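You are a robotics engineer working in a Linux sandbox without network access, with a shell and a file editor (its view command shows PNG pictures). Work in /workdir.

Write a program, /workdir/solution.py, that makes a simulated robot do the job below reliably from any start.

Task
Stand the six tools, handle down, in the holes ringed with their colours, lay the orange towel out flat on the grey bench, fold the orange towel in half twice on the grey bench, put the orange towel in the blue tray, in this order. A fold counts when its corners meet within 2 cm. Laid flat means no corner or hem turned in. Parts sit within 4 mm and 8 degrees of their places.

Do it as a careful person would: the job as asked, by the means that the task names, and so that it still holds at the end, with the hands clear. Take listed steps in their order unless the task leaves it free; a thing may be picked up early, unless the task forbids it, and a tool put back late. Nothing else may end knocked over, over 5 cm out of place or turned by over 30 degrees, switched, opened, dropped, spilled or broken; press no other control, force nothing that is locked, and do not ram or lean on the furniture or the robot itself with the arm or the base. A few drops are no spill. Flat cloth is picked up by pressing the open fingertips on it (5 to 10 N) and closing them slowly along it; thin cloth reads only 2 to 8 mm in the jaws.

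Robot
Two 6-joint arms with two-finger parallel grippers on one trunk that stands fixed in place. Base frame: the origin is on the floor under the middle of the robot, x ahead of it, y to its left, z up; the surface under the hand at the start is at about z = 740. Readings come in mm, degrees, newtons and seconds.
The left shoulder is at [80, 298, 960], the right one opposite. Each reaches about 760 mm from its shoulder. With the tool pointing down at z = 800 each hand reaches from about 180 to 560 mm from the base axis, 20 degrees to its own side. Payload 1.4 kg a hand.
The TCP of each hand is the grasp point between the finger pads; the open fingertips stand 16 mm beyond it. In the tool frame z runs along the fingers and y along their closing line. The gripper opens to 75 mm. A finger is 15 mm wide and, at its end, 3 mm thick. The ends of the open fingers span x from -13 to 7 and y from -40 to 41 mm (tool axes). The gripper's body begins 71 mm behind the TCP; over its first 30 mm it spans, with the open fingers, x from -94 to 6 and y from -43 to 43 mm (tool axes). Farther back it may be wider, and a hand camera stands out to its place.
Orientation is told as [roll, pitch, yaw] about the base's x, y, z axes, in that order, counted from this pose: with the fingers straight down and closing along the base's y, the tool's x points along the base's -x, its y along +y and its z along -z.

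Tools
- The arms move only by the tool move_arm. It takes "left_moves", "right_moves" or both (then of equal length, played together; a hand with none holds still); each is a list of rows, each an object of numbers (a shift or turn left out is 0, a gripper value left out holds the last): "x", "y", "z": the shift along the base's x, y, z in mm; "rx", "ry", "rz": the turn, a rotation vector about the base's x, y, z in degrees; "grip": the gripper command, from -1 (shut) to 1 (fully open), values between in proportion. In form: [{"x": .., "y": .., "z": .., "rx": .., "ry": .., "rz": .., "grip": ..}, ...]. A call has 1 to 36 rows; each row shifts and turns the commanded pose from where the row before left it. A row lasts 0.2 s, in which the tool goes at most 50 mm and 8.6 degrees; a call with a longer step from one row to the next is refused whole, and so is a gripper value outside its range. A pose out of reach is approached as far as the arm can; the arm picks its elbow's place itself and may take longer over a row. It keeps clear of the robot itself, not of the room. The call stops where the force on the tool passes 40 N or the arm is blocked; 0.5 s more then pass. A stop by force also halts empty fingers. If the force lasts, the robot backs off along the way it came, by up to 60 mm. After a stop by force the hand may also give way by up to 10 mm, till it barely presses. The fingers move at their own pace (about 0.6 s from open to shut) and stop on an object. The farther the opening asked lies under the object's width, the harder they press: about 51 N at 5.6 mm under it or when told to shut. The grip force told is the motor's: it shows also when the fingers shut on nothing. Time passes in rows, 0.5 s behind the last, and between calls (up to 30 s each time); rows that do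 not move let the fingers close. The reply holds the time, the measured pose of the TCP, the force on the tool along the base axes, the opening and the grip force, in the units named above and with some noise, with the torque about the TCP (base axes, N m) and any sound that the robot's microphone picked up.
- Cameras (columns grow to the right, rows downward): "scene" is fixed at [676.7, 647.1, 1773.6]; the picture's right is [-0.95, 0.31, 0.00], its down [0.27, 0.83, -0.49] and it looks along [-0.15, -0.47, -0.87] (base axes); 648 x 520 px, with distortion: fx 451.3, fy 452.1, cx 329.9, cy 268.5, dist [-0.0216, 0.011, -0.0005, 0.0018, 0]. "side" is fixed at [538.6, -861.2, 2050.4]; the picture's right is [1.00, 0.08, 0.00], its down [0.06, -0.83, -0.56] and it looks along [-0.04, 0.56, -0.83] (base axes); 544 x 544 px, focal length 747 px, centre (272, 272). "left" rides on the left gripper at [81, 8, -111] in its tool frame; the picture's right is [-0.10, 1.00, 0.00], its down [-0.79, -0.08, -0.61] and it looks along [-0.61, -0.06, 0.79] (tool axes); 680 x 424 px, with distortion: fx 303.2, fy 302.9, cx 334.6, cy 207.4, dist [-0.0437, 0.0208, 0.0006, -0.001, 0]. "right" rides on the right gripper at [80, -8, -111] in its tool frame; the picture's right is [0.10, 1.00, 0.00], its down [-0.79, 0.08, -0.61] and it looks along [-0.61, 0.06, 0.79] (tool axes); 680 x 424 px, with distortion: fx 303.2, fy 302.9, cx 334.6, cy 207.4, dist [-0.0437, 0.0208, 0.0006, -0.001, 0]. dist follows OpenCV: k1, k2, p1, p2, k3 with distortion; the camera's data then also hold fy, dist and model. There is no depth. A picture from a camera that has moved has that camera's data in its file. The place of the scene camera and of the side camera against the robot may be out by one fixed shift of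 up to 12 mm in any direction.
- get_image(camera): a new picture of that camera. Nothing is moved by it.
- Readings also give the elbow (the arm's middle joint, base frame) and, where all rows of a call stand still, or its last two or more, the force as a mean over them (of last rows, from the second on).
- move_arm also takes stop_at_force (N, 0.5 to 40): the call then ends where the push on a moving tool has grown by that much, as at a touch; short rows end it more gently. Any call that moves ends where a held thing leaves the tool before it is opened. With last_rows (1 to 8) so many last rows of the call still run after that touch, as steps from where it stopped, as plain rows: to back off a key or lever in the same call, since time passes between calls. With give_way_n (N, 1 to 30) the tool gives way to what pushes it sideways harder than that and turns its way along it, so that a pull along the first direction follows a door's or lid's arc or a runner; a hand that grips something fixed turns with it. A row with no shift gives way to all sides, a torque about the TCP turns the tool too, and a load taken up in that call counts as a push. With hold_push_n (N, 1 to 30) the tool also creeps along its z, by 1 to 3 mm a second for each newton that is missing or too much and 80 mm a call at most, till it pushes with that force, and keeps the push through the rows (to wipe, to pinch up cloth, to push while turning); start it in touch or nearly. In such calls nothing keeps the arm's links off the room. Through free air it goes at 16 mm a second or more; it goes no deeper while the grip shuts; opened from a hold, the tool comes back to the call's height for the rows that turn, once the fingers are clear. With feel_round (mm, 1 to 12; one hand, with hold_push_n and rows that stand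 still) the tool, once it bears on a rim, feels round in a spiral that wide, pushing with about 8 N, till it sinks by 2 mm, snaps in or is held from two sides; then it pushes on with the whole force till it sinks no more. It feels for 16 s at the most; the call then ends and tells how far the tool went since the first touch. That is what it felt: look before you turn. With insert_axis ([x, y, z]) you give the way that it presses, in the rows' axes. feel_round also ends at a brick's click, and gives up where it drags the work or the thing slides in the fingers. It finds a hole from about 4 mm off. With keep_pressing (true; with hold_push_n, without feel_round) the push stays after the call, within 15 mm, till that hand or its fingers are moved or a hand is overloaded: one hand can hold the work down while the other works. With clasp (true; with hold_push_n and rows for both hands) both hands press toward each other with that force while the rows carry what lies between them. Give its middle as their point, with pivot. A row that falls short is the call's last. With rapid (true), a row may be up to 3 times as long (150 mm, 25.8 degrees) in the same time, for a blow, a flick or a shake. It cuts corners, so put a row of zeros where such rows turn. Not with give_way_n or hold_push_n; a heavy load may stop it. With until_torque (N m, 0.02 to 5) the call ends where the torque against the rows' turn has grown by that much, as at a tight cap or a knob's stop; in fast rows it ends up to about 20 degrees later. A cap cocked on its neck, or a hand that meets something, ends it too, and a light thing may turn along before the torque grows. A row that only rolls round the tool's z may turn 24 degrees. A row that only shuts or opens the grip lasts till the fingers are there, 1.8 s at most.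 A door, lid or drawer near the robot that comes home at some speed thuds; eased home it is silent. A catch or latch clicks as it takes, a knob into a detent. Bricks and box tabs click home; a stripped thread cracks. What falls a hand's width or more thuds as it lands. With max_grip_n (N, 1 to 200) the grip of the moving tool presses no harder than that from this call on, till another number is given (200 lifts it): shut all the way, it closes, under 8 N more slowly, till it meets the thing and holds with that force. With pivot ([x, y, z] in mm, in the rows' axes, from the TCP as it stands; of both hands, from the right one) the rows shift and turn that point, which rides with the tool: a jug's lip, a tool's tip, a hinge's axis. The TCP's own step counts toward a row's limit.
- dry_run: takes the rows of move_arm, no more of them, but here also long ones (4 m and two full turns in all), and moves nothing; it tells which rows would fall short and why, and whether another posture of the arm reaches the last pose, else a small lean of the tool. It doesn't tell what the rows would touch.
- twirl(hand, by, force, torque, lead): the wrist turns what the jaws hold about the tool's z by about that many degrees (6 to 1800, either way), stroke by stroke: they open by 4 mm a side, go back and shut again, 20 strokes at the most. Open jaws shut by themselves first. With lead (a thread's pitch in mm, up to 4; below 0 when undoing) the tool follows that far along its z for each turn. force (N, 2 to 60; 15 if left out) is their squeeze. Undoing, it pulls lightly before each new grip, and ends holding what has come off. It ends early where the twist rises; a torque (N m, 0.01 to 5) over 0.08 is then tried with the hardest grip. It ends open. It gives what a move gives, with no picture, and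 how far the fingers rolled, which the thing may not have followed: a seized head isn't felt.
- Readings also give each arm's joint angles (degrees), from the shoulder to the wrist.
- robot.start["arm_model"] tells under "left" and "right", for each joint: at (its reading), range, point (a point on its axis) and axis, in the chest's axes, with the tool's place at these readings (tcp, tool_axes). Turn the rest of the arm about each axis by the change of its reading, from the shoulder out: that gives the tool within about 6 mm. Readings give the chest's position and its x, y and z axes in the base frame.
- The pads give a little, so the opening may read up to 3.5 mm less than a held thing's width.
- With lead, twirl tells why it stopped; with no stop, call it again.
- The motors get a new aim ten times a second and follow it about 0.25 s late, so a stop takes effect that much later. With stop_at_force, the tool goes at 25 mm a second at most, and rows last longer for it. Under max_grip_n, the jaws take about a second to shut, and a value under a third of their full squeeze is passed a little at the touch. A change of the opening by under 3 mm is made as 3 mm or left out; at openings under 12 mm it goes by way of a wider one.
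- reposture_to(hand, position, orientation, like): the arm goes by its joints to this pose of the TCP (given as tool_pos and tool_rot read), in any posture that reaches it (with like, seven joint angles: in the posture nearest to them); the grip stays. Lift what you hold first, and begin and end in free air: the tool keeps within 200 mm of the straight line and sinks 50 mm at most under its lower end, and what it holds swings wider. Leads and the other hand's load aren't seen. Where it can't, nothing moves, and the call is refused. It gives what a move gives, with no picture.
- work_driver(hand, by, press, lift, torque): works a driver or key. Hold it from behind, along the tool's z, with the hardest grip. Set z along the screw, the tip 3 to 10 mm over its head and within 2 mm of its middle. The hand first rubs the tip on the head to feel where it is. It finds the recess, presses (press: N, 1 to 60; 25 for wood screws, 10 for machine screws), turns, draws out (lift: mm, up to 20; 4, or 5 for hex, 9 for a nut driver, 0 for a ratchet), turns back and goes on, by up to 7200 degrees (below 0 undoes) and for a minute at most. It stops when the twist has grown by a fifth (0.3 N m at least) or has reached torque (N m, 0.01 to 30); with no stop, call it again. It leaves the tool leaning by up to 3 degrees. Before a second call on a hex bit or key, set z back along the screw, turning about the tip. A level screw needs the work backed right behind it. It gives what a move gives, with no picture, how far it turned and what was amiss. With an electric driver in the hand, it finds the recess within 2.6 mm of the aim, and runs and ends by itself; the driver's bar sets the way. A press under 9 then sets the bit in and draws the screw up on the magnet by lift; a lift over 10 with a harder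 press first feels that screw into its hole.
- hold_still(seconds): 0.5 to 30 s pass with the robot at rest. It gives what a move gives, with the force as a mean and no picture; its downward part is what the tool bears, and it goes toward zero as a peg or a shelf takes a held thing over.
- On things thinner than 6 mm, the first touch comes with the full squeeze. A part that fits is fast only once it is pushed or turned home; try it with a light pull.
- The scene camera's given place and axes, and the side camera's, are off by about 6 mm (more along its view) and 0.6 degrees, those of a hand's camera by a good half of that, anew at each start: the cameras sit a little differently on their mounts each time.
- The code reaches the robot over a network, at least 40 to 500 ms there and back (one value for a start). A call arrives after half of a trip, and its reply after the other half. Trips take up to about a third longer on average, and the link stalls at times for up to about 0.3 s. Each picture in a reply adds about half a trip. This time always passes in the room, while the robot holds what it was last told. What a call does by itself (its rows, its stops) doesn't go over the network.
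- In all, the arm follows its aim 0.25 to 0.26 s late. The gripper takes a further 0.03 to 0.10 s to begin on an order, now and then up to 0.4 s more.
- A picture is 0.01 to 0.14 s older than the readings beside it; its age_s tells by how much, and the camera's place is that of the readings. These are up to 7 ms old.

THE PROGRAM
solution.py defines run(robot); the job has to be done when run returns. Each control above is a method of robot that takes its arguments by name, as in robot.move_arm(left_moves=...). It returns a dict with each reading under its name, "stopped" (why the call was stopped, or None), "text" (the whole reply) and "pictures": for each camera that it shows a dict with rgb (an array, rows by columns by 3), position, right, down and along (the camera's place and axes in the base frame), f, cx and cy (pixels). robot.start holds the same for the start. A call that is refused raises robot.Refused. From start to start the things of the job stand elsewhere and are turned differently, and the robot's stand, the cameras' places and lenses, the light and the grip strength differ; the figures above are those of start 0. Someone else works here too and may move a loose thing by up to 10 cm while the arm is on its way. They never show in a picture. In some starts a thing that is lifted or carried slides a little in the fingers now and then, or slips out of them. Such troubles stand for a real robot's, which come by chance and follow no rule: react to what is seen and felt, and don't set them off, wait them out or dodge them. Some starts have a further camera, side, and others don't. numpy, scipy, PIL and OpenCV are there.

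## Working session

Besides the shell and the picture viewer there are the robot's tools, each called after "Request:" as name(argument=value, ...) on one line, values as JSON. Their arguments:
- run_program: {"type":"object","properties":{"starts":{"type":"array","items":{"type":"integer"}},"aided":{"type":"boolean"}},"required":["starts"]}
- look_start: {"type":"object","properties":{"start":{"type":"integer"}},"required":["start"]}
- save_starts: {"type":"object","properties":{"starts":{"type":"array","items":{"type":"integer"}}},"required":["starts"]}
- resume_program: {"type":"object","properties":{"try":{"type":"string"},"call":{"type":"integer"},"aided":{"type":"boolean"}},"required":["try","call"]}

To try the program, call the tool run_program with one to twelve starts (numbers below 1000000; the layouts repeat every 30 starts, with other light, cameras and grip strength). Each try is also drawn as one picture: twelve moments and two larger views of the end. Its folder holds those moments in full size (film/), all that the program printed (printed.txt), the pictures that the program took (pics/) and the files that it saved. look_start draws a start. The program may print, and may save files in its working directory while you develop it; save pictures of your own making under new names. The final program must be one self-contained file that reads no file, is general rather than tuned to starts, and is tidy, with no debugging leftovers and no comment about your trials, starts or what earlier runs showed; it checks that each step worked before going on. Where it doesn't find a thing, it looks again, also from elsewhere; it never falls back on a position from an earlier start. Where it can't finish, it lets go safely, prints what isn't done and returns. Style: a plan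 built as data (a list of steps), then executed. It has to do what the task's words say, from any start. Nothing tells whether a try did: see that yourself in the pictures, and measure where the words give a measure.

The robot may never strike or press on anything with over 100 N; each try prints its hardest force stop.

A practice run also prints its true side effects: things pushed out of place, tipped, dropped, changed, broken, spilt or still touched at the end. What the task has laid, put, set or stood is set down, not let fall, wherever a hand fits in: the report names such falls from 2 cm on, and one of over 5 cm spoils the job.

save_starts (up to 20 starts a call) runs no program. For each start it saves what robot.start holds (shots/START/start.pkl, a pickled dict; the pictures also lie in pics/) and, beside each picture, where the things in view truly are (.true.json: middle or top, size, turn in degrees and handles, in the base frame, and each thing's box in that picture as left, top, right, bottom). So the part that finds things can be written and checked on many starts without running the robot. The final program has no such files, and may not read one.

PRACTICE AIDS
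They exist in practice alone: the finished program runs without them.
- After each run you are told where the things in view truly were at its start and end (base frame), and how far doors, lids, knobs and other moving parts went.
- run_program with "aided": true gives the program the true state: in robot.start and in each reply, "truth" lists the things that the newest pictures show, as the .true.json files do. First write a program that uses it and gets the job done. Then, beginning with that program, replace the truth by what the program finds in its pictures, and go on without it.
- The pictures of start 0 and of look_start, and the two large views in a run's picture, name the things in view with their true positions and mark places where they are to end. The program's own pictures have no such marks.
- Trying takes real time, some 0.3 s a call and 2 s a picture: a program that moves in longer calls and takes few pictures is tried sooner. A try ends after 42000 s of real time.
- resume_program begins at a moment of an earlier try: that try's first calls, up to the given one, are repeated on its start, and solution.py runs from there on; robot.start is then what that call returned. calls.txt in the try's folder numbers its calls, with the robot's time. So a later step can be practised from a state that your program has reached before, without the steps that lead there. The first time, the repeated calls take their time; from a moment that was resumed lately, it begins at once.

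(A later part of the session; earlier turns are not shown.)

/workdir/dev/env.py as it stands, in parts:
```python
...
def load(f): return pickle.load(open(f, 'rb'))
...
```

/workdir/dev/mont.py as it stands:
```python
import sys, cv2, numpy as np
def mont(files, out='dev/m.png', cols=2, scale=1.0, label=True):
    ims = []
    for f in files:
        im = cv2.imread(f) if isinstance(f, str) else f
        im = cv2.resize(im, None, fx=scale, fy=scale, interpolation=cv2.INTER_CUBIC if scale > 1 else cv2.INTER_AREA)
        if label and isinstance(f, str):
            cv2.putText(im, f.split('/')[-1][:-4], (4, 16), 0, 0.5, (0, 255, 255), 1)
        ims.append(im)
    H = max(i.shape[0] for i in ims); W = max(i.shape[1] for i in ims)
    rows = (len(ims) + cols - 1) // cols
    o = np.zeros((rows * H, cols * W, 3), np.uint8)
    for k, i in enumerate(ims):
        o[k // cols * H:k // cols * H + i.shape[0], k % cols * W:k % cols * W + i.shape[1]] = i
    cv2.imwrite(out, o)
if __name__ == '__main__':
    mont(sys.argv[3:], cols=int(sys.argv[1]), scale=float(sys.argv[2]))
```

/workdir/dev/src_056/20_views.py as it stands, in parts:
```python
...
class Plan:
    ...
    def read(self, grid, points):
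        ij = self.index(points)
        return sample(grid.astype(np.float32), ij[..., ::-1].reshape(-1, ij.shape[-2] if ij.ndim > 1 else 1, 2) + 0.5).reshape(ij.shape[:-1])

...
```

```bash
cd /workdir/runs; for s in 31 33 38 41 42 43 44 45 46 47; do echo "== $s $(grep -h "'high'" 056_start$s/log.txt | sed 's/.*high/high/')"; grep -hE "HALF|QUART|landed|  apex|  down|  slab|STEP" 056_start$s/log.txt | awk '/STEP fold the towel in half$/{p=1} /STEP lay/{p=0} p' | grep -vE "STEP" | sed -E 's/ +/ /g; s/\.0//g' | awk '/slab/{ if (last ~ /down/) print; last=$0; next} {print; last=$0}' | cut -c1-215; done
```

```text
== 31 high': 200}
 346.2 #155 landed [422. 10. 740.] | [[276,-192,909],[559,-180,908],[570,18,744],[276,13,743]] 0.56
 346.2 #156 apex left 3.9 [[561, 15], [264, 15]] [[-12, 2], [-8, 2]] [ 8. 112. 208. 0.] 0.88 lack [1.6 0.8] creased 0 | [[276,-192,909],[559,-180,908],[570,18,744],[276,13,743]] 0.56
 346.2 #157 apex right 4.6 [[561, 9], [263, 12]] [[-12, -1], [-8, 2]] [ 8. 112. 56. 0.] 0.67 lack [1. 0.8] creased 0 | [[276,-192,909],[559,-180,908],[570,18,744],[276,13,743]] 0.56
 360.6 #160 landed [422. 10. 740.] | [[276,-192,910],[558,-180,910],[563,30,744],[271,0,743]] 0.55
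 360.6 #161 apex left 3.9 [[555, 27], [258, 2]] [[-18, 9], [-13, -16]] [ 8. 112. 208. 0.] 0.82 lack [1.5 0.2] creased 0 | [[276,-192,910],[558,-180,910],[563,30,744],[271,0,743]] 0.55
 360.6 #162 apex right 4.6 [[554, 20], [258, 7]] [[-19, 0], [-13, -13]] [ 8. 112. 48. 0.] 0.79 lack [0.4 0.8] creased 0 | [[276,-192,910],[558,-180,910],[563,30,744],[271,0,743]] 0.55
 375.1 #165 landed [422. 10. 740.] | [[276,-191,910],[559,-180,908],[564,30,744],[271,-3,743]] 0.55
 375.1 #166 apex left 3.9 [[556, 28], [259, -0]] [[-17, 10], [-12, -18]] [ 8. 112. 216. 0.] 0.78 lack [2.3 0.9] creased 0 | [[276,-191,910],[559,-180,908],[564,30,744],[271,-3,743]] 0.55
 375.1 #167 apex right 4.6 [[556, 21], [259, 7]] [[-17, 1], [-12, -13]] [ 8. 112. 48. 0.] 0.78 lack [0.7 1.1] creased 0 | [[276,-191,910],[559,-180,908],[564,30,744],[271,-3,743]] 0.55
 389.6 #170 landed [422. 10. 740.] | [[275,-191,911],[559,-180,909],[562,31,744],[268,-1,743]] 0.55
 389.6 #171 apex left 3.9 [[554, 29], [257, 1]] [[-19, 11], [-14, -17]] [ 8. 112. 216. 0.] 0.87 lack [2.7 1.2] creased 0 | [[275,-191,911],[559,-180,909],[562,31,744],[268,-1,743]] 0.55
 389.6 #172 apex right 4.6 [[553, 21], [258, 8]] [[-20, 1], [-14, -12]] [ 8. 120. 48. 0.] 0.73 lack [1.4 0.6] creased 0 | [[275,-191,911],[559,-180,909],[562,31,744],[268,-1,743]] 0.55
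 404 #175 landed [422. 10. 740.] | [[276,-190,911],[558,-180,910],[564,33,744],[270,-2,743]] 0.55
 404 #176 apex left 3.9 [[555, 31], [258, 1]] [[-18, 11], [-13, -19]] [ 8. 104. 216. 0.] 0.8 lack [3.1 0.9] creased 0 | [[276,-190,911],[558,-180,910],[564,33,744],[270,-2,743]] 0.55
 404 #177 apex right 4.6 [[555, 23], [258, 10]] [[-18, 1], [-13, -12]] [ 8. 112. 48. 0.] 0.8 lack [1. 0.5] creased 0 | [[276,-190,911],[558,-180,910],[564,33,744],[270,-2,743]] 0.55
== 33 high': 200}
 316.4 #150 landed [405. 10. 740.] | [[266,-196,901],[528,-182,940],[557,-13,743],[266,9,743]] 0.54
 316.4 #151 apex left 4 [[559, 18], [261, 44]] [[7, 0], [3, 26]] [ 16. 88. 112. 24.] 0.65 lack [0.5 0.8] creased 0 | [[266,-196,901],[528,-182,940],[557,-13,743],[266,9,743]] 0.54
 316.4 #152 apex right 2.6 [[554, 11], [268, 41]] [[2, -5], [10, 25]] [ 8. 112. 88. 0.] 0.72 lack [1. 0.7] creased 16 | [[266,-196,901],[528,-182,940],[557,-13,743],[266,9,743]] 0.54
 322.2 #153 down [ 3. -7.3 16.8] 4 [-4.7 -3.4 13.8] 2.6 | [[280,-12,760],[536,-37,786],[557,-14,743],[266,9,743]] 0.46
 330.8 #160 slab [[257, 34], [246, -137], [544, -171], [561, 17]] [299. 172. 305. 190.] 0.84 lack [1. 1.8 2.6 5.8] creased 0 | [[281,48,768],[566,16,750],[557,-14,743],[266,17,743]] 0.47
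 596.1 #284 landed [405. 10. 740.] | [[564,18,743],[273,14,752],[257,-189,898],[544,-182,917]] 0.56
 596.1 #285 apex left 4 [[557, 19], [258, 25]] [[1, 3], [4, 9]] [ 24. 96. 120. 32.] 0.69 lack [1.8 1. ] creased 0 | [[564,18,743],[273,14,752],[257,-189,898],[544,-182,917]] 0.56
 596.1 #286 apex right 3.3 [[554, 11], [258, 25]] [[-2, -3], [4, 11]] [ 8. 112. 80. 0.] 0.71 lack [1.5 0.9] creased 0 | [[564,18,743],[273,14,752],[257,-189,898],[544,-182,917]] 0.56
 601.9 #287 down [ 1. -6.8 16.1] 4 [ 0.7 0.3 15.9] 3.3 | [[564,18,743],[273,16,752],[274,-27,764],[555,-31,769]] 0.5
 610.6 #294 slab [[255, 19], [255, -187], [556, -187], [551, 16]] [300. 207. 297. 204.] 0.9 lack [6.1 2.6 1. 1. ] creased 0 | [[564,19,743],[272,20,752],[269,20,758],[556,10,766]] 0.5
 610.6 #294 HALF 0 [[-3, 0, 6], [-8, -9, 23]] [292. -1. -9.]
 650.4 #314 HALF 1 [[-3, 1, 7], [-7, -8, 22]] [291. 10. -8.]
 679.6 #329 HALF 2 [[-3, 1, 7], [-7, -8, 22]] [292. 16. -8.]
 714.9 #351 HALF 3 [[-3, 1, 7], [-7, -9, 22]] [291. 26. -7.]
 749.7 #370 apex left 4.3 [[488, -166], [462, 37]] [[-4, -4], [-8, -6]] [ 8. 112. 192. 0.] 0.91 lack [0.6 0.9] creased 0 | [[470,32,743],[264,10,869],[266,5,887],[464,23,765]] 0.37
 749.7 #371 apex right 4.6 [[484, -167], [458, 40]] [[-3, -5], [-8, -3]] [ 8. 0. 200. 112.] 0.86 lack [0.7 0.5] creased 0 | [[470,32,743],[264,10,869],[266,5,887],[464,23,765]] 0.37
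 754.8 #372 down [ 1.9 -5.2 25.2] 4.3 [ 1. 5. 24.3] 4.6 | [[471,33,743],[442,25,774],[448,21,789],[464,27,763]] 0.25
 762.8 #379 slab [[314, 11], [363, -191], [510, -174], [478, 32]] [148. 209. 165. 210.] 0.87 lack [ 3.7 2.3 20.5 2.4] creased 0 | [[471,33,743],[453,30,761],[485,36,753],[467,32,750]] 0.27
 762.8 #379 QUART 0 [[-18, -3, 761], [14, 3, 753], [0, 0, 743], [-4, -1, 750]] 32.56
== 38 high': 105}
 450 #225 landed [405. 10. 740.] | [[267,43,748],[563,26,743],[550,-186,923],[271,-181,895]] 0.58
 450 #226 apex left 3.8 [[564, 33], [263, 40]] [[11, 5], [7, 12]] [ 16. 104. 96. 32.] 0.62 lack [9.5 0.8] creased 32 | [[267,43,748],[563,26,743],[550,-186,923],[271,-181,895]] 0.58
 450 #227 apex right 4.9 [[555, 21], [270, 70]] [[2, -9], [14, 40]] [ 8. 104. 72. 0.] 0.81 lack [2.8 0.4] creased 32 | [[267,43,748],[563,26,743],[550,-186,923],[271,-181,895]] 0.58
 455.6 #228 down [ 0.4 -6.8 15.3] 3.8 [-1. -7.7 15. ] 4.9 | [[266,41,749],[562,27,743],[563,-34,772],[287,2,759]] 0.52
 464 #235 slab [[259, 38], [251, -161], [553, -187], [557, 30]] [303. 201. 298. 218.] 0.86 lack [ 2.9 0.6 2.3 11.5] creased 0 | [[266,42,749],[562,28,743],[566,11,755],[282,35,758]] 0.52
 464 #235 HALF 0 [[16, -7, 9], [4, -17, 12]] [296. -14. -6.]
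 508.1 #260 HALF 1 [[14, -7, 10], [7, -17, 12]] [296. -7. -5.]
 541.2 #279 HALF 2 [[13, -7, 10], [8, -16, 13]] [294. 0. -5.]
 572.5 #297 HALF 3 [[13, -8, 10], [8, -16, 12]] [296. 3. -5.]
 606.7 #317 apex left 5.7 [[473, -146], [466, 64]] [[-7, -13], [-4, -16]] [ 0. 112. 200. 0.] 0.86 lack [0.7 0.4] creased 0 | [[261,60,879],[460,73,743],[469,57,755],[260,51,889]] 0.36
 606.7 #318 apex right 5.3 [[468, -139], [463, 69]] [[-9, -6], [-4, -10]] [ 8. 0. 184. 96.] 0.87 lack [0.6 1. ] creased 0 | [[261,60,879],[460,73,743],[469,57,755],[260,51,889]] 0.36
 611.4 #319 down [-0.1 -5.4 25.5] 5.3 [ 1.2 3.3 22.5] 4.9 | [[443,54,781],[464,75,743],[474,58,754],[445,45,791]] 0.26
 619.2 #326 slab [[316, 65], [334, -137], [485, -125], [473, 78]] [151. 203. 158. 204.] 0.77 lack [ 2. 5.4 3.3 17.1] creased 0 | [[462,63,762],[463,77,743],[475,59,752],[479,57,757]] 0.27
 619.2 #326 QUART 0 [[-1, -14, 762], [16, -20, 757], [0, 0, 743], [12, -18, 752]] 25.61
 648 #343 QUART 1 [[0, -15, 762], [17, -21, 755], [0, 0, 743], [12, -18, 751]] 272
 675.7 #359 QUART 2 [[1, -15, 762], [17, -20, 755], [0, 0, 743], [12, -18, 750]] 26.25
== 41 high': 200}
 353.5 #164 landed [422. 35.1 740. ] | [[265,-171,907],[531,-183,922],[575,36,743],[278,55,743]] 0.6
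 353.5 #165 apex left 4 [[570, 51], [279, 72]] [[-0, -5], [6, 16]] [ 16. 104. 184. 64.] 0.78 lack [1.5 1.1] creased 0 | [[265,-171,908],[531,-183,922],[575,36,743],[278,55,743]] 0.6
 353.5 #166 apex right 3.3 [[583, 55], [292, 90]] [[13, -7], [19, 28]] [ 8. 104. 80. 0.] 0.82 lack [1.1 0.2] creased 0 | [[265,-171,908],[531,-183,922],[575,36,743],[278,55,743]] 0.6
 359.3 #167 down [ 3. -5.8 11.9] 4.2 [-3.6 -4.3 11.2] 3.3 | [[284,25,758],[551,-16,780],[575,36,743],[279,60,743]] 0.52
 369.2 #174 slab [[275, 66], [276, -135], [574, -151], [578, 52]] [298. 202. 303. 204.] 0.82 lack [10.4 0.3 6.7 9. ] creased 0 | [[283,58,756],[570,35,749],[570,38,743],[277,58,743]] 0.51
 369.2 #174 HALF 0 [[6, 0, 13], [0, -3, 6]] [293. -20. 0.]
 409.6 #193 HALF 1 [[6, 0, 14], [0, -2, 6]] [296. -17. 0.]
 441.9 #209 HALF 2 [[7, 0, 14], [0, -3, 6]] [296. -18. 0.]
 473.3 #224 HALF 3 [[7, 0, 14], [-1, -2, 6]] [297. -18. 0.]
 513.4 #245 apex left 6.2 [[467, -121], [471, 82]] [[-10, -2], [-2, -4]] [ 8. 120. 216. 0.] 0.9 lack [1. 0.9] creased 0 | [[271,58,890],[470,58,748],[469,62,743],[270,61,867]] 0.36
 513.4 #246 apex right 6.4 [[480, -130], [484, 69]] [[-10, -11], [-3, -17]] [ 16. 0. 184. 104.] 0.87 lack [0.5 1.1] creased 0 | [[271,58,890],[470,58,748],[469,62,743],[270,61,867]] 0.36
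 518.9 #247 down [ 0.3 -6.2 24. ] 6.2 [ 0.8 5.7 23.9] 6.4 | [[444,47,793],[471,60,748],[469,63,743],[437,51,772]] 0.24
 527.3 #254 slab [[330, 73], [353, -132], [496, -132], [488, 75]] [144. 207. 159. 209.] 0.78 lack [ 4.1 1.1 11. 6.1] creased 0 | [[487,55,749],[470,62,748],[468,64,743],[468,56,768]] 0.27
 527.3 #254 QUART 0 [[0, -8, 768], [19, -9, 749], [0, 0, 743], [2, -2, 748]] 212
 558.6 #271 QUART 1 [[1, -7, 768], [19, -6, 748], [0, 0, 743], [2, -2, 748]] 19.92
 588.5 #287 QUART 2 [[1, -6, 768], [20, -5, 748], [0, 0, 743], [2, -2, 748]] 20.62
== 42 high': 200}
 360.2 #167 landed [405. 34.4 740. ] | [[250,-172,895],[519,-173,930],[562,-4,743],[272,45,743]] 0.57
 360.2 #168 apex left 4.7 [[575, 31], [274, 91]] [[20, -19], [18, 41]] [ 16. 88. 168. 48.] 0.75 lack [1.8 0.9] creased 44 | [[250,-172,895],[519,-173,930],[562,-4,743],[272,45,743]] 0.57
 360.2 #169 apex right 3.9 [[572, 35], [282, 89]] [[17, -13], [27, 41]] [ 16. 96. 104. 0.] 0.83 lack [2.1 0.7] creased 0 | [[250,-172,895],[519,-173,930],[562,-4,743],[272,45,743]] 0.57
 366.7 #170 down [ 0.1 -5.5 14. ] 4.7 [-3.6 -2.5 16.6] 3.9 | [[279,39,755],[540,-24,781],[561,-7,743],[273,50,742]] 0.46
 376.5 #177 slab [[275, 91], [242, -84], [535, -145], [569, 37]] [299. 180. 299. 187.] 0.9 lack [4.3 4.3 1.3 5.9] creased 0 | [[288,91,766],[563,28,752],[558,-3,743],[277,70,743]] 0.47
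== 43 high': 105}
 336.6 #167 landed [405. 49.9 740. ] | [[269,-146,897],[528,-143,948],[564,28,743],[278,71,743]] 0.56
 336.6 #168 apex left 3.7 [[573, 48], [272, 96]] [[19, -14], [16, 34]] [ 16. 80. 176. 56.] 0.73 lack [0.7 0.6] creased 104 | [[269,-146,897],[528,-143,948],[564,28,743],[278,71,743]] 0.56
 336.6 #169 apex right 2.6 [[568, 42], [280, 88]] [[14, -14], [23, 32]] [ 8. 104. 128. 0.] 0.76 lack [0.4 0.5] creased 120 | [[269,-146,897],[528,-143,948],[564,28,743],[278,71,743]] 0.56
 342.6 #170 down [ 3.7 -6.3 16.2] 3.7 [-4.7 -2.9 14.7] 2.6 | [[294,53,756],[549,-5,790],[573,64,743],[281,83,743]] 0.51
 351.9 #177 slab [[272, 87], [260, -113], [563, -139], [561, 68]] [303. 202. 290. 208.] 0.89 lack [3.6 1.3 2.1 4.6] creased 0 | [[300,92,755],[583,45,743],[573,68,743],[281,84,743]] 0.52
 351.9 #177 HALF 0 [[19, 8, 12], [10, -23, 0]] [292. -16. 0.]
 403.4 #210 HALF 1 [[17, 7, 12], [12, -22, 0]] [291. 14. 0.]
 443.9 #236 HALF 2 [[16, 9, 12], [15, -21, 0]] [288. 43. 0.]
== 44 high': 105}
 307 #150 landed [405. 48.8 740. ] | [[269,-147,903],[538,-154,941],[574,49,747],[278,52,743]] 0.55
 307 #151 apex left 3.8 [[560, 52], [265, 58]] [[9, 0], [6, 6]] [ 16. 104. 176. 64.] 0.77 lack [2.2 0.7] creased 0 | [[269,-147,903],[538,-154,941],[574,49,747],[278,52,743]] 0.55
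 307 #152 apex right 2.4 [[560, 49], [273, 60]] [[9, -3], [13, 8]] [ 8. 112. 96. 0.] 0.74 lack [0.9 0.6] creased 0 | [[269,-147,903],[538,-155,941],[574,49,747],[278,52,743]] 0.55
 312.7 #153 down [ 2.5 -6.3 14.2] 3.8 [-3.8 -0.7 16.4] 2.4 | [[289,17,759],[555,-5,790],[574,49,747],[278,53,743]] 0.5
 321.7 #160 slab [[265, 53], [274, -155], [572, -146], [570, 52]] [297. 209. 305. 200.] 0.86 lack [8.1 1.6 2.3 0.9] creased 0 | [[290,53,756],[580,55,748],[575,56,743],[279,53,743]] 0.53
 321.7 #160 HALF 0 [[11, 0, 13], [5, -1, 5]] [296. 3. 0.]
 362.4 #183 apex left 4.6 [[461, -137], [456, 53]] [[-8, -2], [-4, -11]] [ 16. 112. 216. 32.] 0.78 lack [1. 0.9] creased 0 | [[264,54,878],[464,52,747],[459,55,743],[261,47,861]] 0.36
 362.4 #184 apex right 6.2 [[466, -145], [458, 49]] [[-6, -10], [-5, -16]] [ 8. 0. 184. 112.] 0.87 lack [0.7 0.6] creased 0 | [[264,54,878],[464,52,747],[459,55,743],[261,47,861]] 0.36
 367.1 #185 down [-1.1 -4.7 25.1] 4.6 [ 0.1 2. 24.1] 6.5 | [[438,46,781],[465,55,747],[460,57,743],[431,39,765]] 0.26
 374.5 #192 slab [[306, 34], [346, -169], [488, -149], [456, 59]] [144. 208. 152. 211.] 0.88 lack [0.8 5.4 3. 7. ] creased 0 | [[467,51,758],[465,56,747],[460,58,743],[449,49,773]] 0.27
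 374.5 #192 QUART 0 [[-11, -9, 773], [7, -7, 758], [0, 0, 743], [5, -2, 747]] 18.11
 401.8 #209 QUART 1 [[-12, -8, 772], [7, -7, 757], [0, 0, 743], [5, -2, 747]] 193
 429.4 #226 QUART 2 [[-12, -8, 773], [7, -7, 758], [0, 0, 743], [5, -2, 747]] 193
== 45 high': 200}
 426.1 #204 landed [405. 62. 740.] | [[269,84,746],[566,78,743],[556,-125,911],[281,-135,920]] 0.57
 426.1 #205 apex left 3 [[556, 83], [257, 89]] [[1, -1], [3, 5]] [ 16. 96. 248. 88.] 0.82 lack [8.5 0.9] creased 0 | [[269,84,746],[566,78,743],[556,-125,911],[281,-135,920]] 0.58
 426.1 #206 apex right 3.7 [[557, 73], [259, 89]] [[1, -3], [5, 13]] [ 8. 104. 96. 0.] 0.72 lack [4.8 0.7] creased 28 | [[269,84,746],[566,78,743],[556,-125,911],[281,-135,920]] 0.57
 431.3 #207 down [-0.4 -4.2 18.4] 3 [-4. -2.3 15.3] 3.7 | [[270,91,746],[566,81,743],[562,33,773],[289,52,770]] 0.52
 440 #214 slab [[256, 92], [251, -117], [554, -121], [553, 84]] [304. 210. 297. 207.] 0.84 lack [2.8 2.9 0.9 3. ] creased 0 | [[270,91,746],[566,83,743],[565,71,767],[279,84,755]] 0.53
 440 #214 HALF 0 [[9, -7, 9], [-1, -12, 24]] [296. -8. -3.]
 481.8 #236 HALF 1 [[9, -6, 9], [1, -12, 22]] [297. -7. -3.]
 513.1 #253 HALF 2 [[10, -7, 9], [1, -12, 22]] [297. -9. -3.]
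 546.7 #271 HALF 3 [[10, -6, 9], [2, -12, 21]] [297. -1. -3.]
 582.5 #291 apex left 4.2 [[462, -76], [459, 125]] [[-4, 9], [-8, 5]] [ 0. 120. 200. 0.] 0.9 lack [0.3 1.3] creased 0 | [[269,108,877],[464,119,743],[467,107,764],[269,104,893]] 0.37
 582.5 #292 apex right 7.7 [[466, -79], [462, 131]] [[-3, 7], [-9, 10]] [ 8. 0. 208. 104.] 0.87 lack [1. 1.] creased 0 | [[269,108,877],[464,119,743],[467,107,764],[269,104,893]] 0.37
 587.5 #293 down [ 1.8 -3.7 24.5] 4.2 [-0.1 1.9 24.8] 7.7 | [[441,112,776],[465,124,743],[470,115,754],[445,108,792]] 0.27
 595.2 #300 slab [[306, 110], [335, -97], [489, -82], [458, 125]] [154. 210. 153. 211.] 0.88 lack [1.7 3.9 9.3 3.8] creased 0 | [[450,126,762],[466,124,743],[470,116,750],[474,122,756]] 0.27
 595.2 #300 QUART 0 [[-16, 2, 762], [8, -2, 756], [0, 0, 743], [4, -8, 750]] 24.33
 623.1 #316 QUART 1 [[-16, 3, 762], [8, -2, 756], [0, 0, 743], [4, -8, 750]] 24.52
 651 #332 QUART 2 [[-15, 4, 762], [8, -2, 756], [0, 0, 743], [4, -8, 751]] 23.77
== 46 high': 200}
 317.3 #165 landed [422. 44.5 740. ] | [[276,-154,912],[537,-160,922],[588,-3,743],[301,50,743]] 0.54
 317.3 #166 apex left 4 [[618, 29], [301, 75]] [[48, -23], [27, 23]] [ 8. 88. 240. 72.] 0.79 lack [0.5 1.2] creased 24 | [[276,-154,912],[537,-160,922],[588,-3,743],[301,50,743]] 0.54
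 317.3 #167 apex right 3.6 [[606, 37], [307, 74]] [[36, -9], [33, 28]] [ 8. 112. 112. 0.] 0.78 lack [0.8 0.6] creased 12 | [[276,-154,912],[537,-160,922],[588,-3,743],[301,50,743]] 0.54
 322.3 #168 down [ 2.6 -5.8 15.8] 4 [-1.4 -5.5 18.7] 3.6 | [[323,31,765],[575,-20,783],[592,6,743],[302,44,743]] 0.47
 331 #175 slab [[298, 66], [300, -118], [601, -147], [601, 47]] [303. 185. 303. 195.] 0.84 lack [5.6 0.9 7.8 3.4] creased 0 | [[329,61,767],[610,24,755],[592,7,743],[303,50,743]] 0.48
== 47 high': 105}
 547.9 #276 landed [405. 29.9 740. ] | [[259,42,743],[554,48,743],[541,-175,916],[273,-158,923]] 0.59
 547.9 #277 apex left 4.4 [[567, 64], [258, 56]] [[13, 8], [2, -0]] [ 16. 88. 120. 40.] 0.67 lack [9.5 0.4] creased 0 | [[259,42,743],[554,48,743],[541,-175,916],[273,-158,923]] 0.59
 547.9 #278 apex right 4.8 [[554, 50], [266, 85]] [[0, -6], [10, 29]] [ 8. 104. 80. 0.] 0.82 lack [1.7 0.8] creased 0 | [[259,42,743],[554,48,743],[541,-175,916],[273,-158,923]] 0.59
 554 #279 down [-2.8 -2. 14. ] 4.4 [ 1.3 -3.9 15.7] 4.8 | [[259,51,743],[554,49,743],[556,-5,767],[290,20,780]] 0.52
 563.2 #286 slab [[255, 54], [259, -148], [562, -144], [559, 62]] [303. 203. 304. 208.] 0.98 lack [ 2.9 0.7 0.7 10.5] creased 0 | [[259,51,743],[554,53,743],[561,36,754],[279,52,749]] 0.52
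 563.2 #286 HALF 0 [[20, 1, 6], [7, -17, 11]] [295. 2. 0.]
 602.1 #307 HALF 1 [[19, 2, 6], [12, -16, 12]] [295. 16. 0.]
 634.7 #326 HALF 2 [[18, 3, 6], [12, -15, 12]] [293. 38. 0.]
 667.9 #346 HALF 3 [[18, 4, 6], [14, -14, 11]] [289. 62. 0.]
 702.2 #366 apex left 5.4 [[491, -122], [451, 84]] [[-7, -20], [4, -18]] [ 0. 104. 216. 0.] 0.85 lack [1. 0.9] creased 0 | [[238,30,870],[438,78,743],[453,64,754],[237,36,885]] 0.38
 702.2 #367 apex right 6.1 [[487, -123], [451, 81]] [[-11, -20], [4, -21]] [ 8. 0. 176. 112.] 0.82 lack [0.9 1.2] creased 0 | [[237,30,870],[438,78,743],[453,64,754],[237,36,885]] 0.38
 706.9 #368 down [-1.9 -4. 22.9] 5.4 [-0.6 4.5 23.4] 4.8 | [[422,55,771],[437,81,743],[453,67,753],[426,62,784]] 0.27
 714.7 #375 slab [[293, 48], [358, -145], [500, -110], [441, 90]] [146. 205. 154. 210.] 0.97 lack [1. 1.3 2.9 7.4] creased 0 | [[432,67,767],[437,82,743],[453,68,752],[446,70,765]] 0.27
 714.7 #375 QUART 0 [[-5, -15, 767], [9, -12, 765], [0, 0, 743], [16, -14, 752]] 21.26
 741.9 #391 QUART 1 [[-6, -14, 765], [10, -13, 763], [0, 0, 743], [17, -16, 751]] 23.35
 769.2 #407 QUART 2 [[-7, -12, 765], [10, -13, 763], [0, 0, 743], [17, -15, 751]] 24.19
```

```bash
cd /workdir/runs; grep -hE "IRON" 056_start*/log.txt | cut -c1-120; for s in 33 38 41 44 45 47; do echo "== $s $(grep -h "'high'" 056_start$s/log.txt | sed 's/.*high/high/')"; awk '/STEP put the towel/{p=1} /STEP (lay|put the tray)/{p=0} p' 056_start$s/log.txt | grep -E "shut|lifted|  in |DONE" | sed -E 's/ +/ /g; s/\.0//g' | cut -c1-200; done; cd ..; python3 dev/pick.py 056 half left 3 0.75 33 38 41 44 45 47 | tail -1; cat dev/pick.py
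```

```text
 260.9 #126   IRON | [[262,81,754],[262,-206,755],[668,-194,746],[658,100,743]] 0.99
 273.6 #133   IRONED | [[243,104,746],[244,-190,753],[655,-193,746],[655,101,743]] 1.0
 524.9 #217   IRON | [[663,-185,743],[688,110,746],[281,150,751],[261,-136,748]] 1.0
 540.8 #224   IRONED | [[642,-173,743],[672,122,746],[263,172,746],[240,-117,748]] 1.0
 394.6 #200   IRON | [[664,57,750],[657,-236,743],[247,-233,746],[258,52,752]] 1.0
 406.5 #207   IRONED | [[653,65,749],[646,-231,743],[236,-219,747],[241,72,751]] 1.0
 296.5 #140   IRON | [[270,107,743],[271,-178,756],[671,-182,744],[676,109,743]] 1.0
 308.3 #146   IRONED | [[270,108,743],[262,-183,753],[671,-182,744],[676,109,743]] 1.0
 302.6 #143   IRON | [[256,109,743],[250,-178,753],[653,-184,748],[665,107,752]] 1.0
 314.3 #149   IRONED | [[256,109,743],[246,-181,750],[653,-184,748],[665,107,752]] 1.0
 279.9 #140   IRON | [[259,129,743],[265,-158,755],[670,-153,745],[666,141,743]] 1.0
 292.1 #147   IRONED | [[239,109,743],[244,-180,754],[653,-165,745],[649,129,743]] 1.0
 256.2 #127   IRON | [[255,116,743],[268,-174,756],[660,-161,748],[662,133,743]] 0.98
 266.1 #133   IRONED | [[241,104,743],[251,-190,753],[659,-164,748],[652,127,743]] 1.0
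 267.6 #142   IRON | [[260,131,746],[254,-162,754],[664,-180,743],[672,113,743]] 1.0
 278.8 #149   IRONED | [[241,112,746],[230,-179,748],[644,-191,743],[653,103,743]] 1.0
 477.4 #242   IRON | [[676,66,743],[649,-229,743],[252,-190,752],[269,94,754]] 1.0
 490.4 #250   IRONED | [[660,78,743],[629,-216,743],[223,-173,749],[251,115,753]] 1.0
== 33 high': 200}
 794.9 #397 shut [ 0.8 6.9 -0. ] [-0.7 0.1 14.7] 8.6 | [[473,18,743],[455,16,761],[487,21,752],[469,17,750]] 0.25
 799 #401 lifted 7.9 | [[478,-69,747],[479,-39,778],[508,-38,777],[483,-47,771]] 09
 806.8 #402 in 7.9 [-36.5 -60. 19.1] | [[579,-261,766],[583,-259,776],[614,-265,762],[597,-274,755]] 0.26
 819.9 #412 in tray 30968 -5.24 [ 550. -379. 740.] -19 | [[579,-261,766],[583,-259,775],[614,-265,761],[597,-274,755]] 0.27
 819.9 #412 DONE put the towel in the tray open 0.27 top 784 pairs [ 4. 35. 22. 32. 21. 19.] by height [[0, 0, 755], [17, 9, 761], [-18, 13, 766], [-14, 15, 775]] tray ([564, -375, 755], -92)
== 38 high': 105}
 706.7 #378 shut [0.4 6.7 3.4] [-1.7 1.1 17.9] 9.1 | [[450,72,762],[449,90,743],[462,73,750],[467,71,755]] 0.25
 709.5 #382 lifted 8.4 | [[461,51,761],[460,69,743],[473,51,749],[478,50,754]] 0.18
 717 #383 in 8.4 [-35.1 -80.3 18.5] | [[522,-335,765],[521,-304,747],[532,-334,752],[538,-336,757]] 0.25
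 729.4 #393 in tray 31128 -12.73 [ 479.5 -416.9 740. ] -0.49 | [[522,-335,765],[521,-304,747],[532,-334,752],[538,-335,757]] 0.27
 729.4 #393 DONE put the towel in the tray open 0.27 top 794 pairs [31. 10. 16. 32. 35. 6.] by height [[0, 0, 747], [11, -30, 752], [17, -31, 757], [1, -31, 765]] tray ([487, -415, 755], -91)
== 41 high': 200}
 626.3 #308 shut [ 1.2 14.4 1. ] [-0.8 -0.4 14.2] 8.6 | [[455,75,748],[438,78,748],[436,80,743],[436,73,768]] 0.25
 630.5 #312 lifted 7.9 | [[541,12,814],[529,-4,795],[525,-6,767],[514,27,807]] 0.1
 639.4 #313 in 7.7 [-35.5 -58.2 19. ] | [[603,-264,758],[598,-278,751],[591,-260,756],[573,-262,779]] 0.25
 654.4 #323 in tray 30740 -4.56 [ 599.7 -356.7 740. ] 1.32 | [[603,-264,758],[598,-278,751],[591,-260,756],[574,-261,779]] 0.26
 654.4 #323 DONE put the towel in the tray open 0.26 top 788 pairs [15. 13. 29. 19. 29. 17.] by height [[0, 0, 751], [-7, 18, 756], [5, 14, 758], [-24, 17, 779]] tray ([578, -374, 755], -91)
== 44 high': 105}
 460.4 #246 shut [0.1 6.6 1.2] [-0.2 -0.3 15.3] 8.6 | [[470,55,758],[467,60,747],[463,62,743],[449,52,773]] 0.25
 463.2 #250 lifted 7.2 | [[468,35,757],[465,39,747],[460,42,743],[447,35,772]] 0.19
 470.1 #251 in 7.4 [ 42.1 -81.4 20.5] | [[401,-299,761],[397,-296,752],[388,-284,763],[376,-297,777]] 0.24
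 482.4 #261 in tray 44124 151.7 [ 291.9 -389.6 740. ] -8.71 | [[403,-290,762],[398,-287,751],[389,-284,764],[378,-287,778]] 0.26
 482.4 #261 NOT DONE put the towel in the tray open 0.26 top 789 pairs [ 6. 15. 25. 9. 20. 11.] by height [[0, 0, 751], [5, -3, 762], [-9, 3, 764], [-20, 0, 778]] tray ([301, -385, 755], -100)
== 45 high': 200}
 683.1 #351 shut [-1.7 7.1 -0.5] [-1.1 -0.2 15. ] 9.8 | [[462,107,762],[478,104,743],[482,96,751],[486,101,756]] 0.25
 687.2 #355 lifted 8.7 | [[513,35,790],[488,5,748],[512,9,782],[519,19,783]] 08
 695.6 #356 in 8.4 [-35. -61.1 18.1] | [[609,-226,785],[598,-222,780],[630,-235,760],[628,-226,772]] 0.25
 708.7 #366 in tray 31672 0.41 [ 572.7 -351.1 740. ] 2.68 | [[609,-226,785],[598,-222,780],[630,-234,760],[628,-226,772]] 0.27
 708.7 #366 DONE put the towel in the tray open 0.27 top 787 pairs [12. 22. 19. 34. 30. 8.] by height [[0, 0, 760], [-2, 8, 772], [-32, 12, 780], [-21, 8, 785]] tray ([591, -343, 755], -87)
== 47 high': 105}
 802.6 #427 shut [ 3.2 11.6 3.6] [-0.3 1.5 14.7] 8.5 | [[447,70,765],[454,83,743],[471,68,751],[464,70,763]] 0.25
 805.5 #431 lifted 8.2 | [[456,52,764],[463,64,743],[479,47,750],[473,52,761]] 0.18
 812.3 #432 in 8.2 [ -6.5 -78.7 19. ] | [[435,-325,768],[444,-296,747],[453,-331,753],[449,-326,764]] 0.25
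 824.7 #442 in tray 30120 -13.25 [ 386.9 -395.9 740. ] -10.74 | [[436,-320,768],[443,-295,747],[454,-327,753],[450,-321,764]] 0.27
 824.7 #442 DONE put the towel in the tray open 0.27 top 782 pairs [26. 19. 14. 34. 27. 7.] by height [[0, 0, 747], [11, -32, 753], [7, -26, 764], [-7, -25, 768]] tray ([383, -399, 755], -102)
exec(open('/workdir/dev/env.py').read())
# usage: pick.py run tag[:k] camera cols scale [starts...]   one view per start
import glob
run,tag,cam,cols,scale=sys.argv[1:6]
k=0
if ':' in tag: tag,k=tag.split(':'); k=int(k)
dirs=sorted(glob.glob(f'/workdir/runs/{run}_start*'),key=lambda d:int(d.split('start')[-1]))
if len(sys.argv)>6: dirs=[f'/workdir/runs/{run}_start{s}' for s in sys.argv[6:]]
ims=[]
for d in dirs:
    fs=sorted(glob.glob(d+f'/d*_{tag}.pkl'))
    if not fs or k>=len(fs): continue
    vs=[v for v in load(fs[k]) if v.name in cam.split(',') or cam=='any']
    for v in vs:
        im=v.rgb[...,::-1].copy()
        if os.environ.get('TINT'):
            im[v.free==0]=(im[v.free==0]*0.6+[50,0,50]).astype(np.uint8)
            cv2.drawContours(im,cv2.findContours(v.towel.astype(np.uint8),cv2.RETR_LIST,1)[0],-1,(0,255,0),1)
        if v.name in SIDES: im=cv2.rotate(im,cv2.ROTATE_180)
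        elif os.environ.get('CROP'):
            c=v.project(np.array([[450,-50,760.]]))[0].astype(int); r=int(os.environ['CROP'])
            im=cv2.resize(im[max(c[1]-r,0):c[1]+r,max(c[0]-r,0):c[0]+r],(420,420),interpolation=cv2.INTER_CUBIC)
        im=np.ascontiguousarray(im)
        cv2.putText(im,d.split('start')[-1],(5,28),0,1,(0,255,255),2)
        ims.append(im)
mont(ims,'/workdir/dev/m.png',int(cols),float(scale))
```

```bash
cd /workdir; cat > /tmp/a.py <<'E'
exec(open('/workdir/dev/env.py').read())
ims=[]
for s in (33,38,41,44,45,47):
    d='/workdir/runs/056_start%d/'%s
    h=load(sorted(glob.glob(d+'d*_half.pkl'))[0]); q=load(sorted(glob.glob(d+'d*_quart.pkl'))[0])
    for v,box in ((h[0],(90,0,590,230)),(q[0],(170,0,520,230)),(q[1],(170,0,520,230))):
        im=cv2.rotate(v.rgb[box[1]:box[3],box[0]:box[2],::-1].copy(),cv2.ROTATE_180)
        im=np.clip(im*(215/np.percentile(im[...,2],90)),0,255).astype(np.uint8)
        cv2.putText(im,str(s),(5,24),0,.8,(0,255,255),2); ims.append(im)
cv2.imwrite('/workdir/dev/m.png',np.vstack([np.hstack(ims[k:k+3]) for k in range(0,18,3)]))
E
python3 /tmp/a.py
```

```text
(no output)
```

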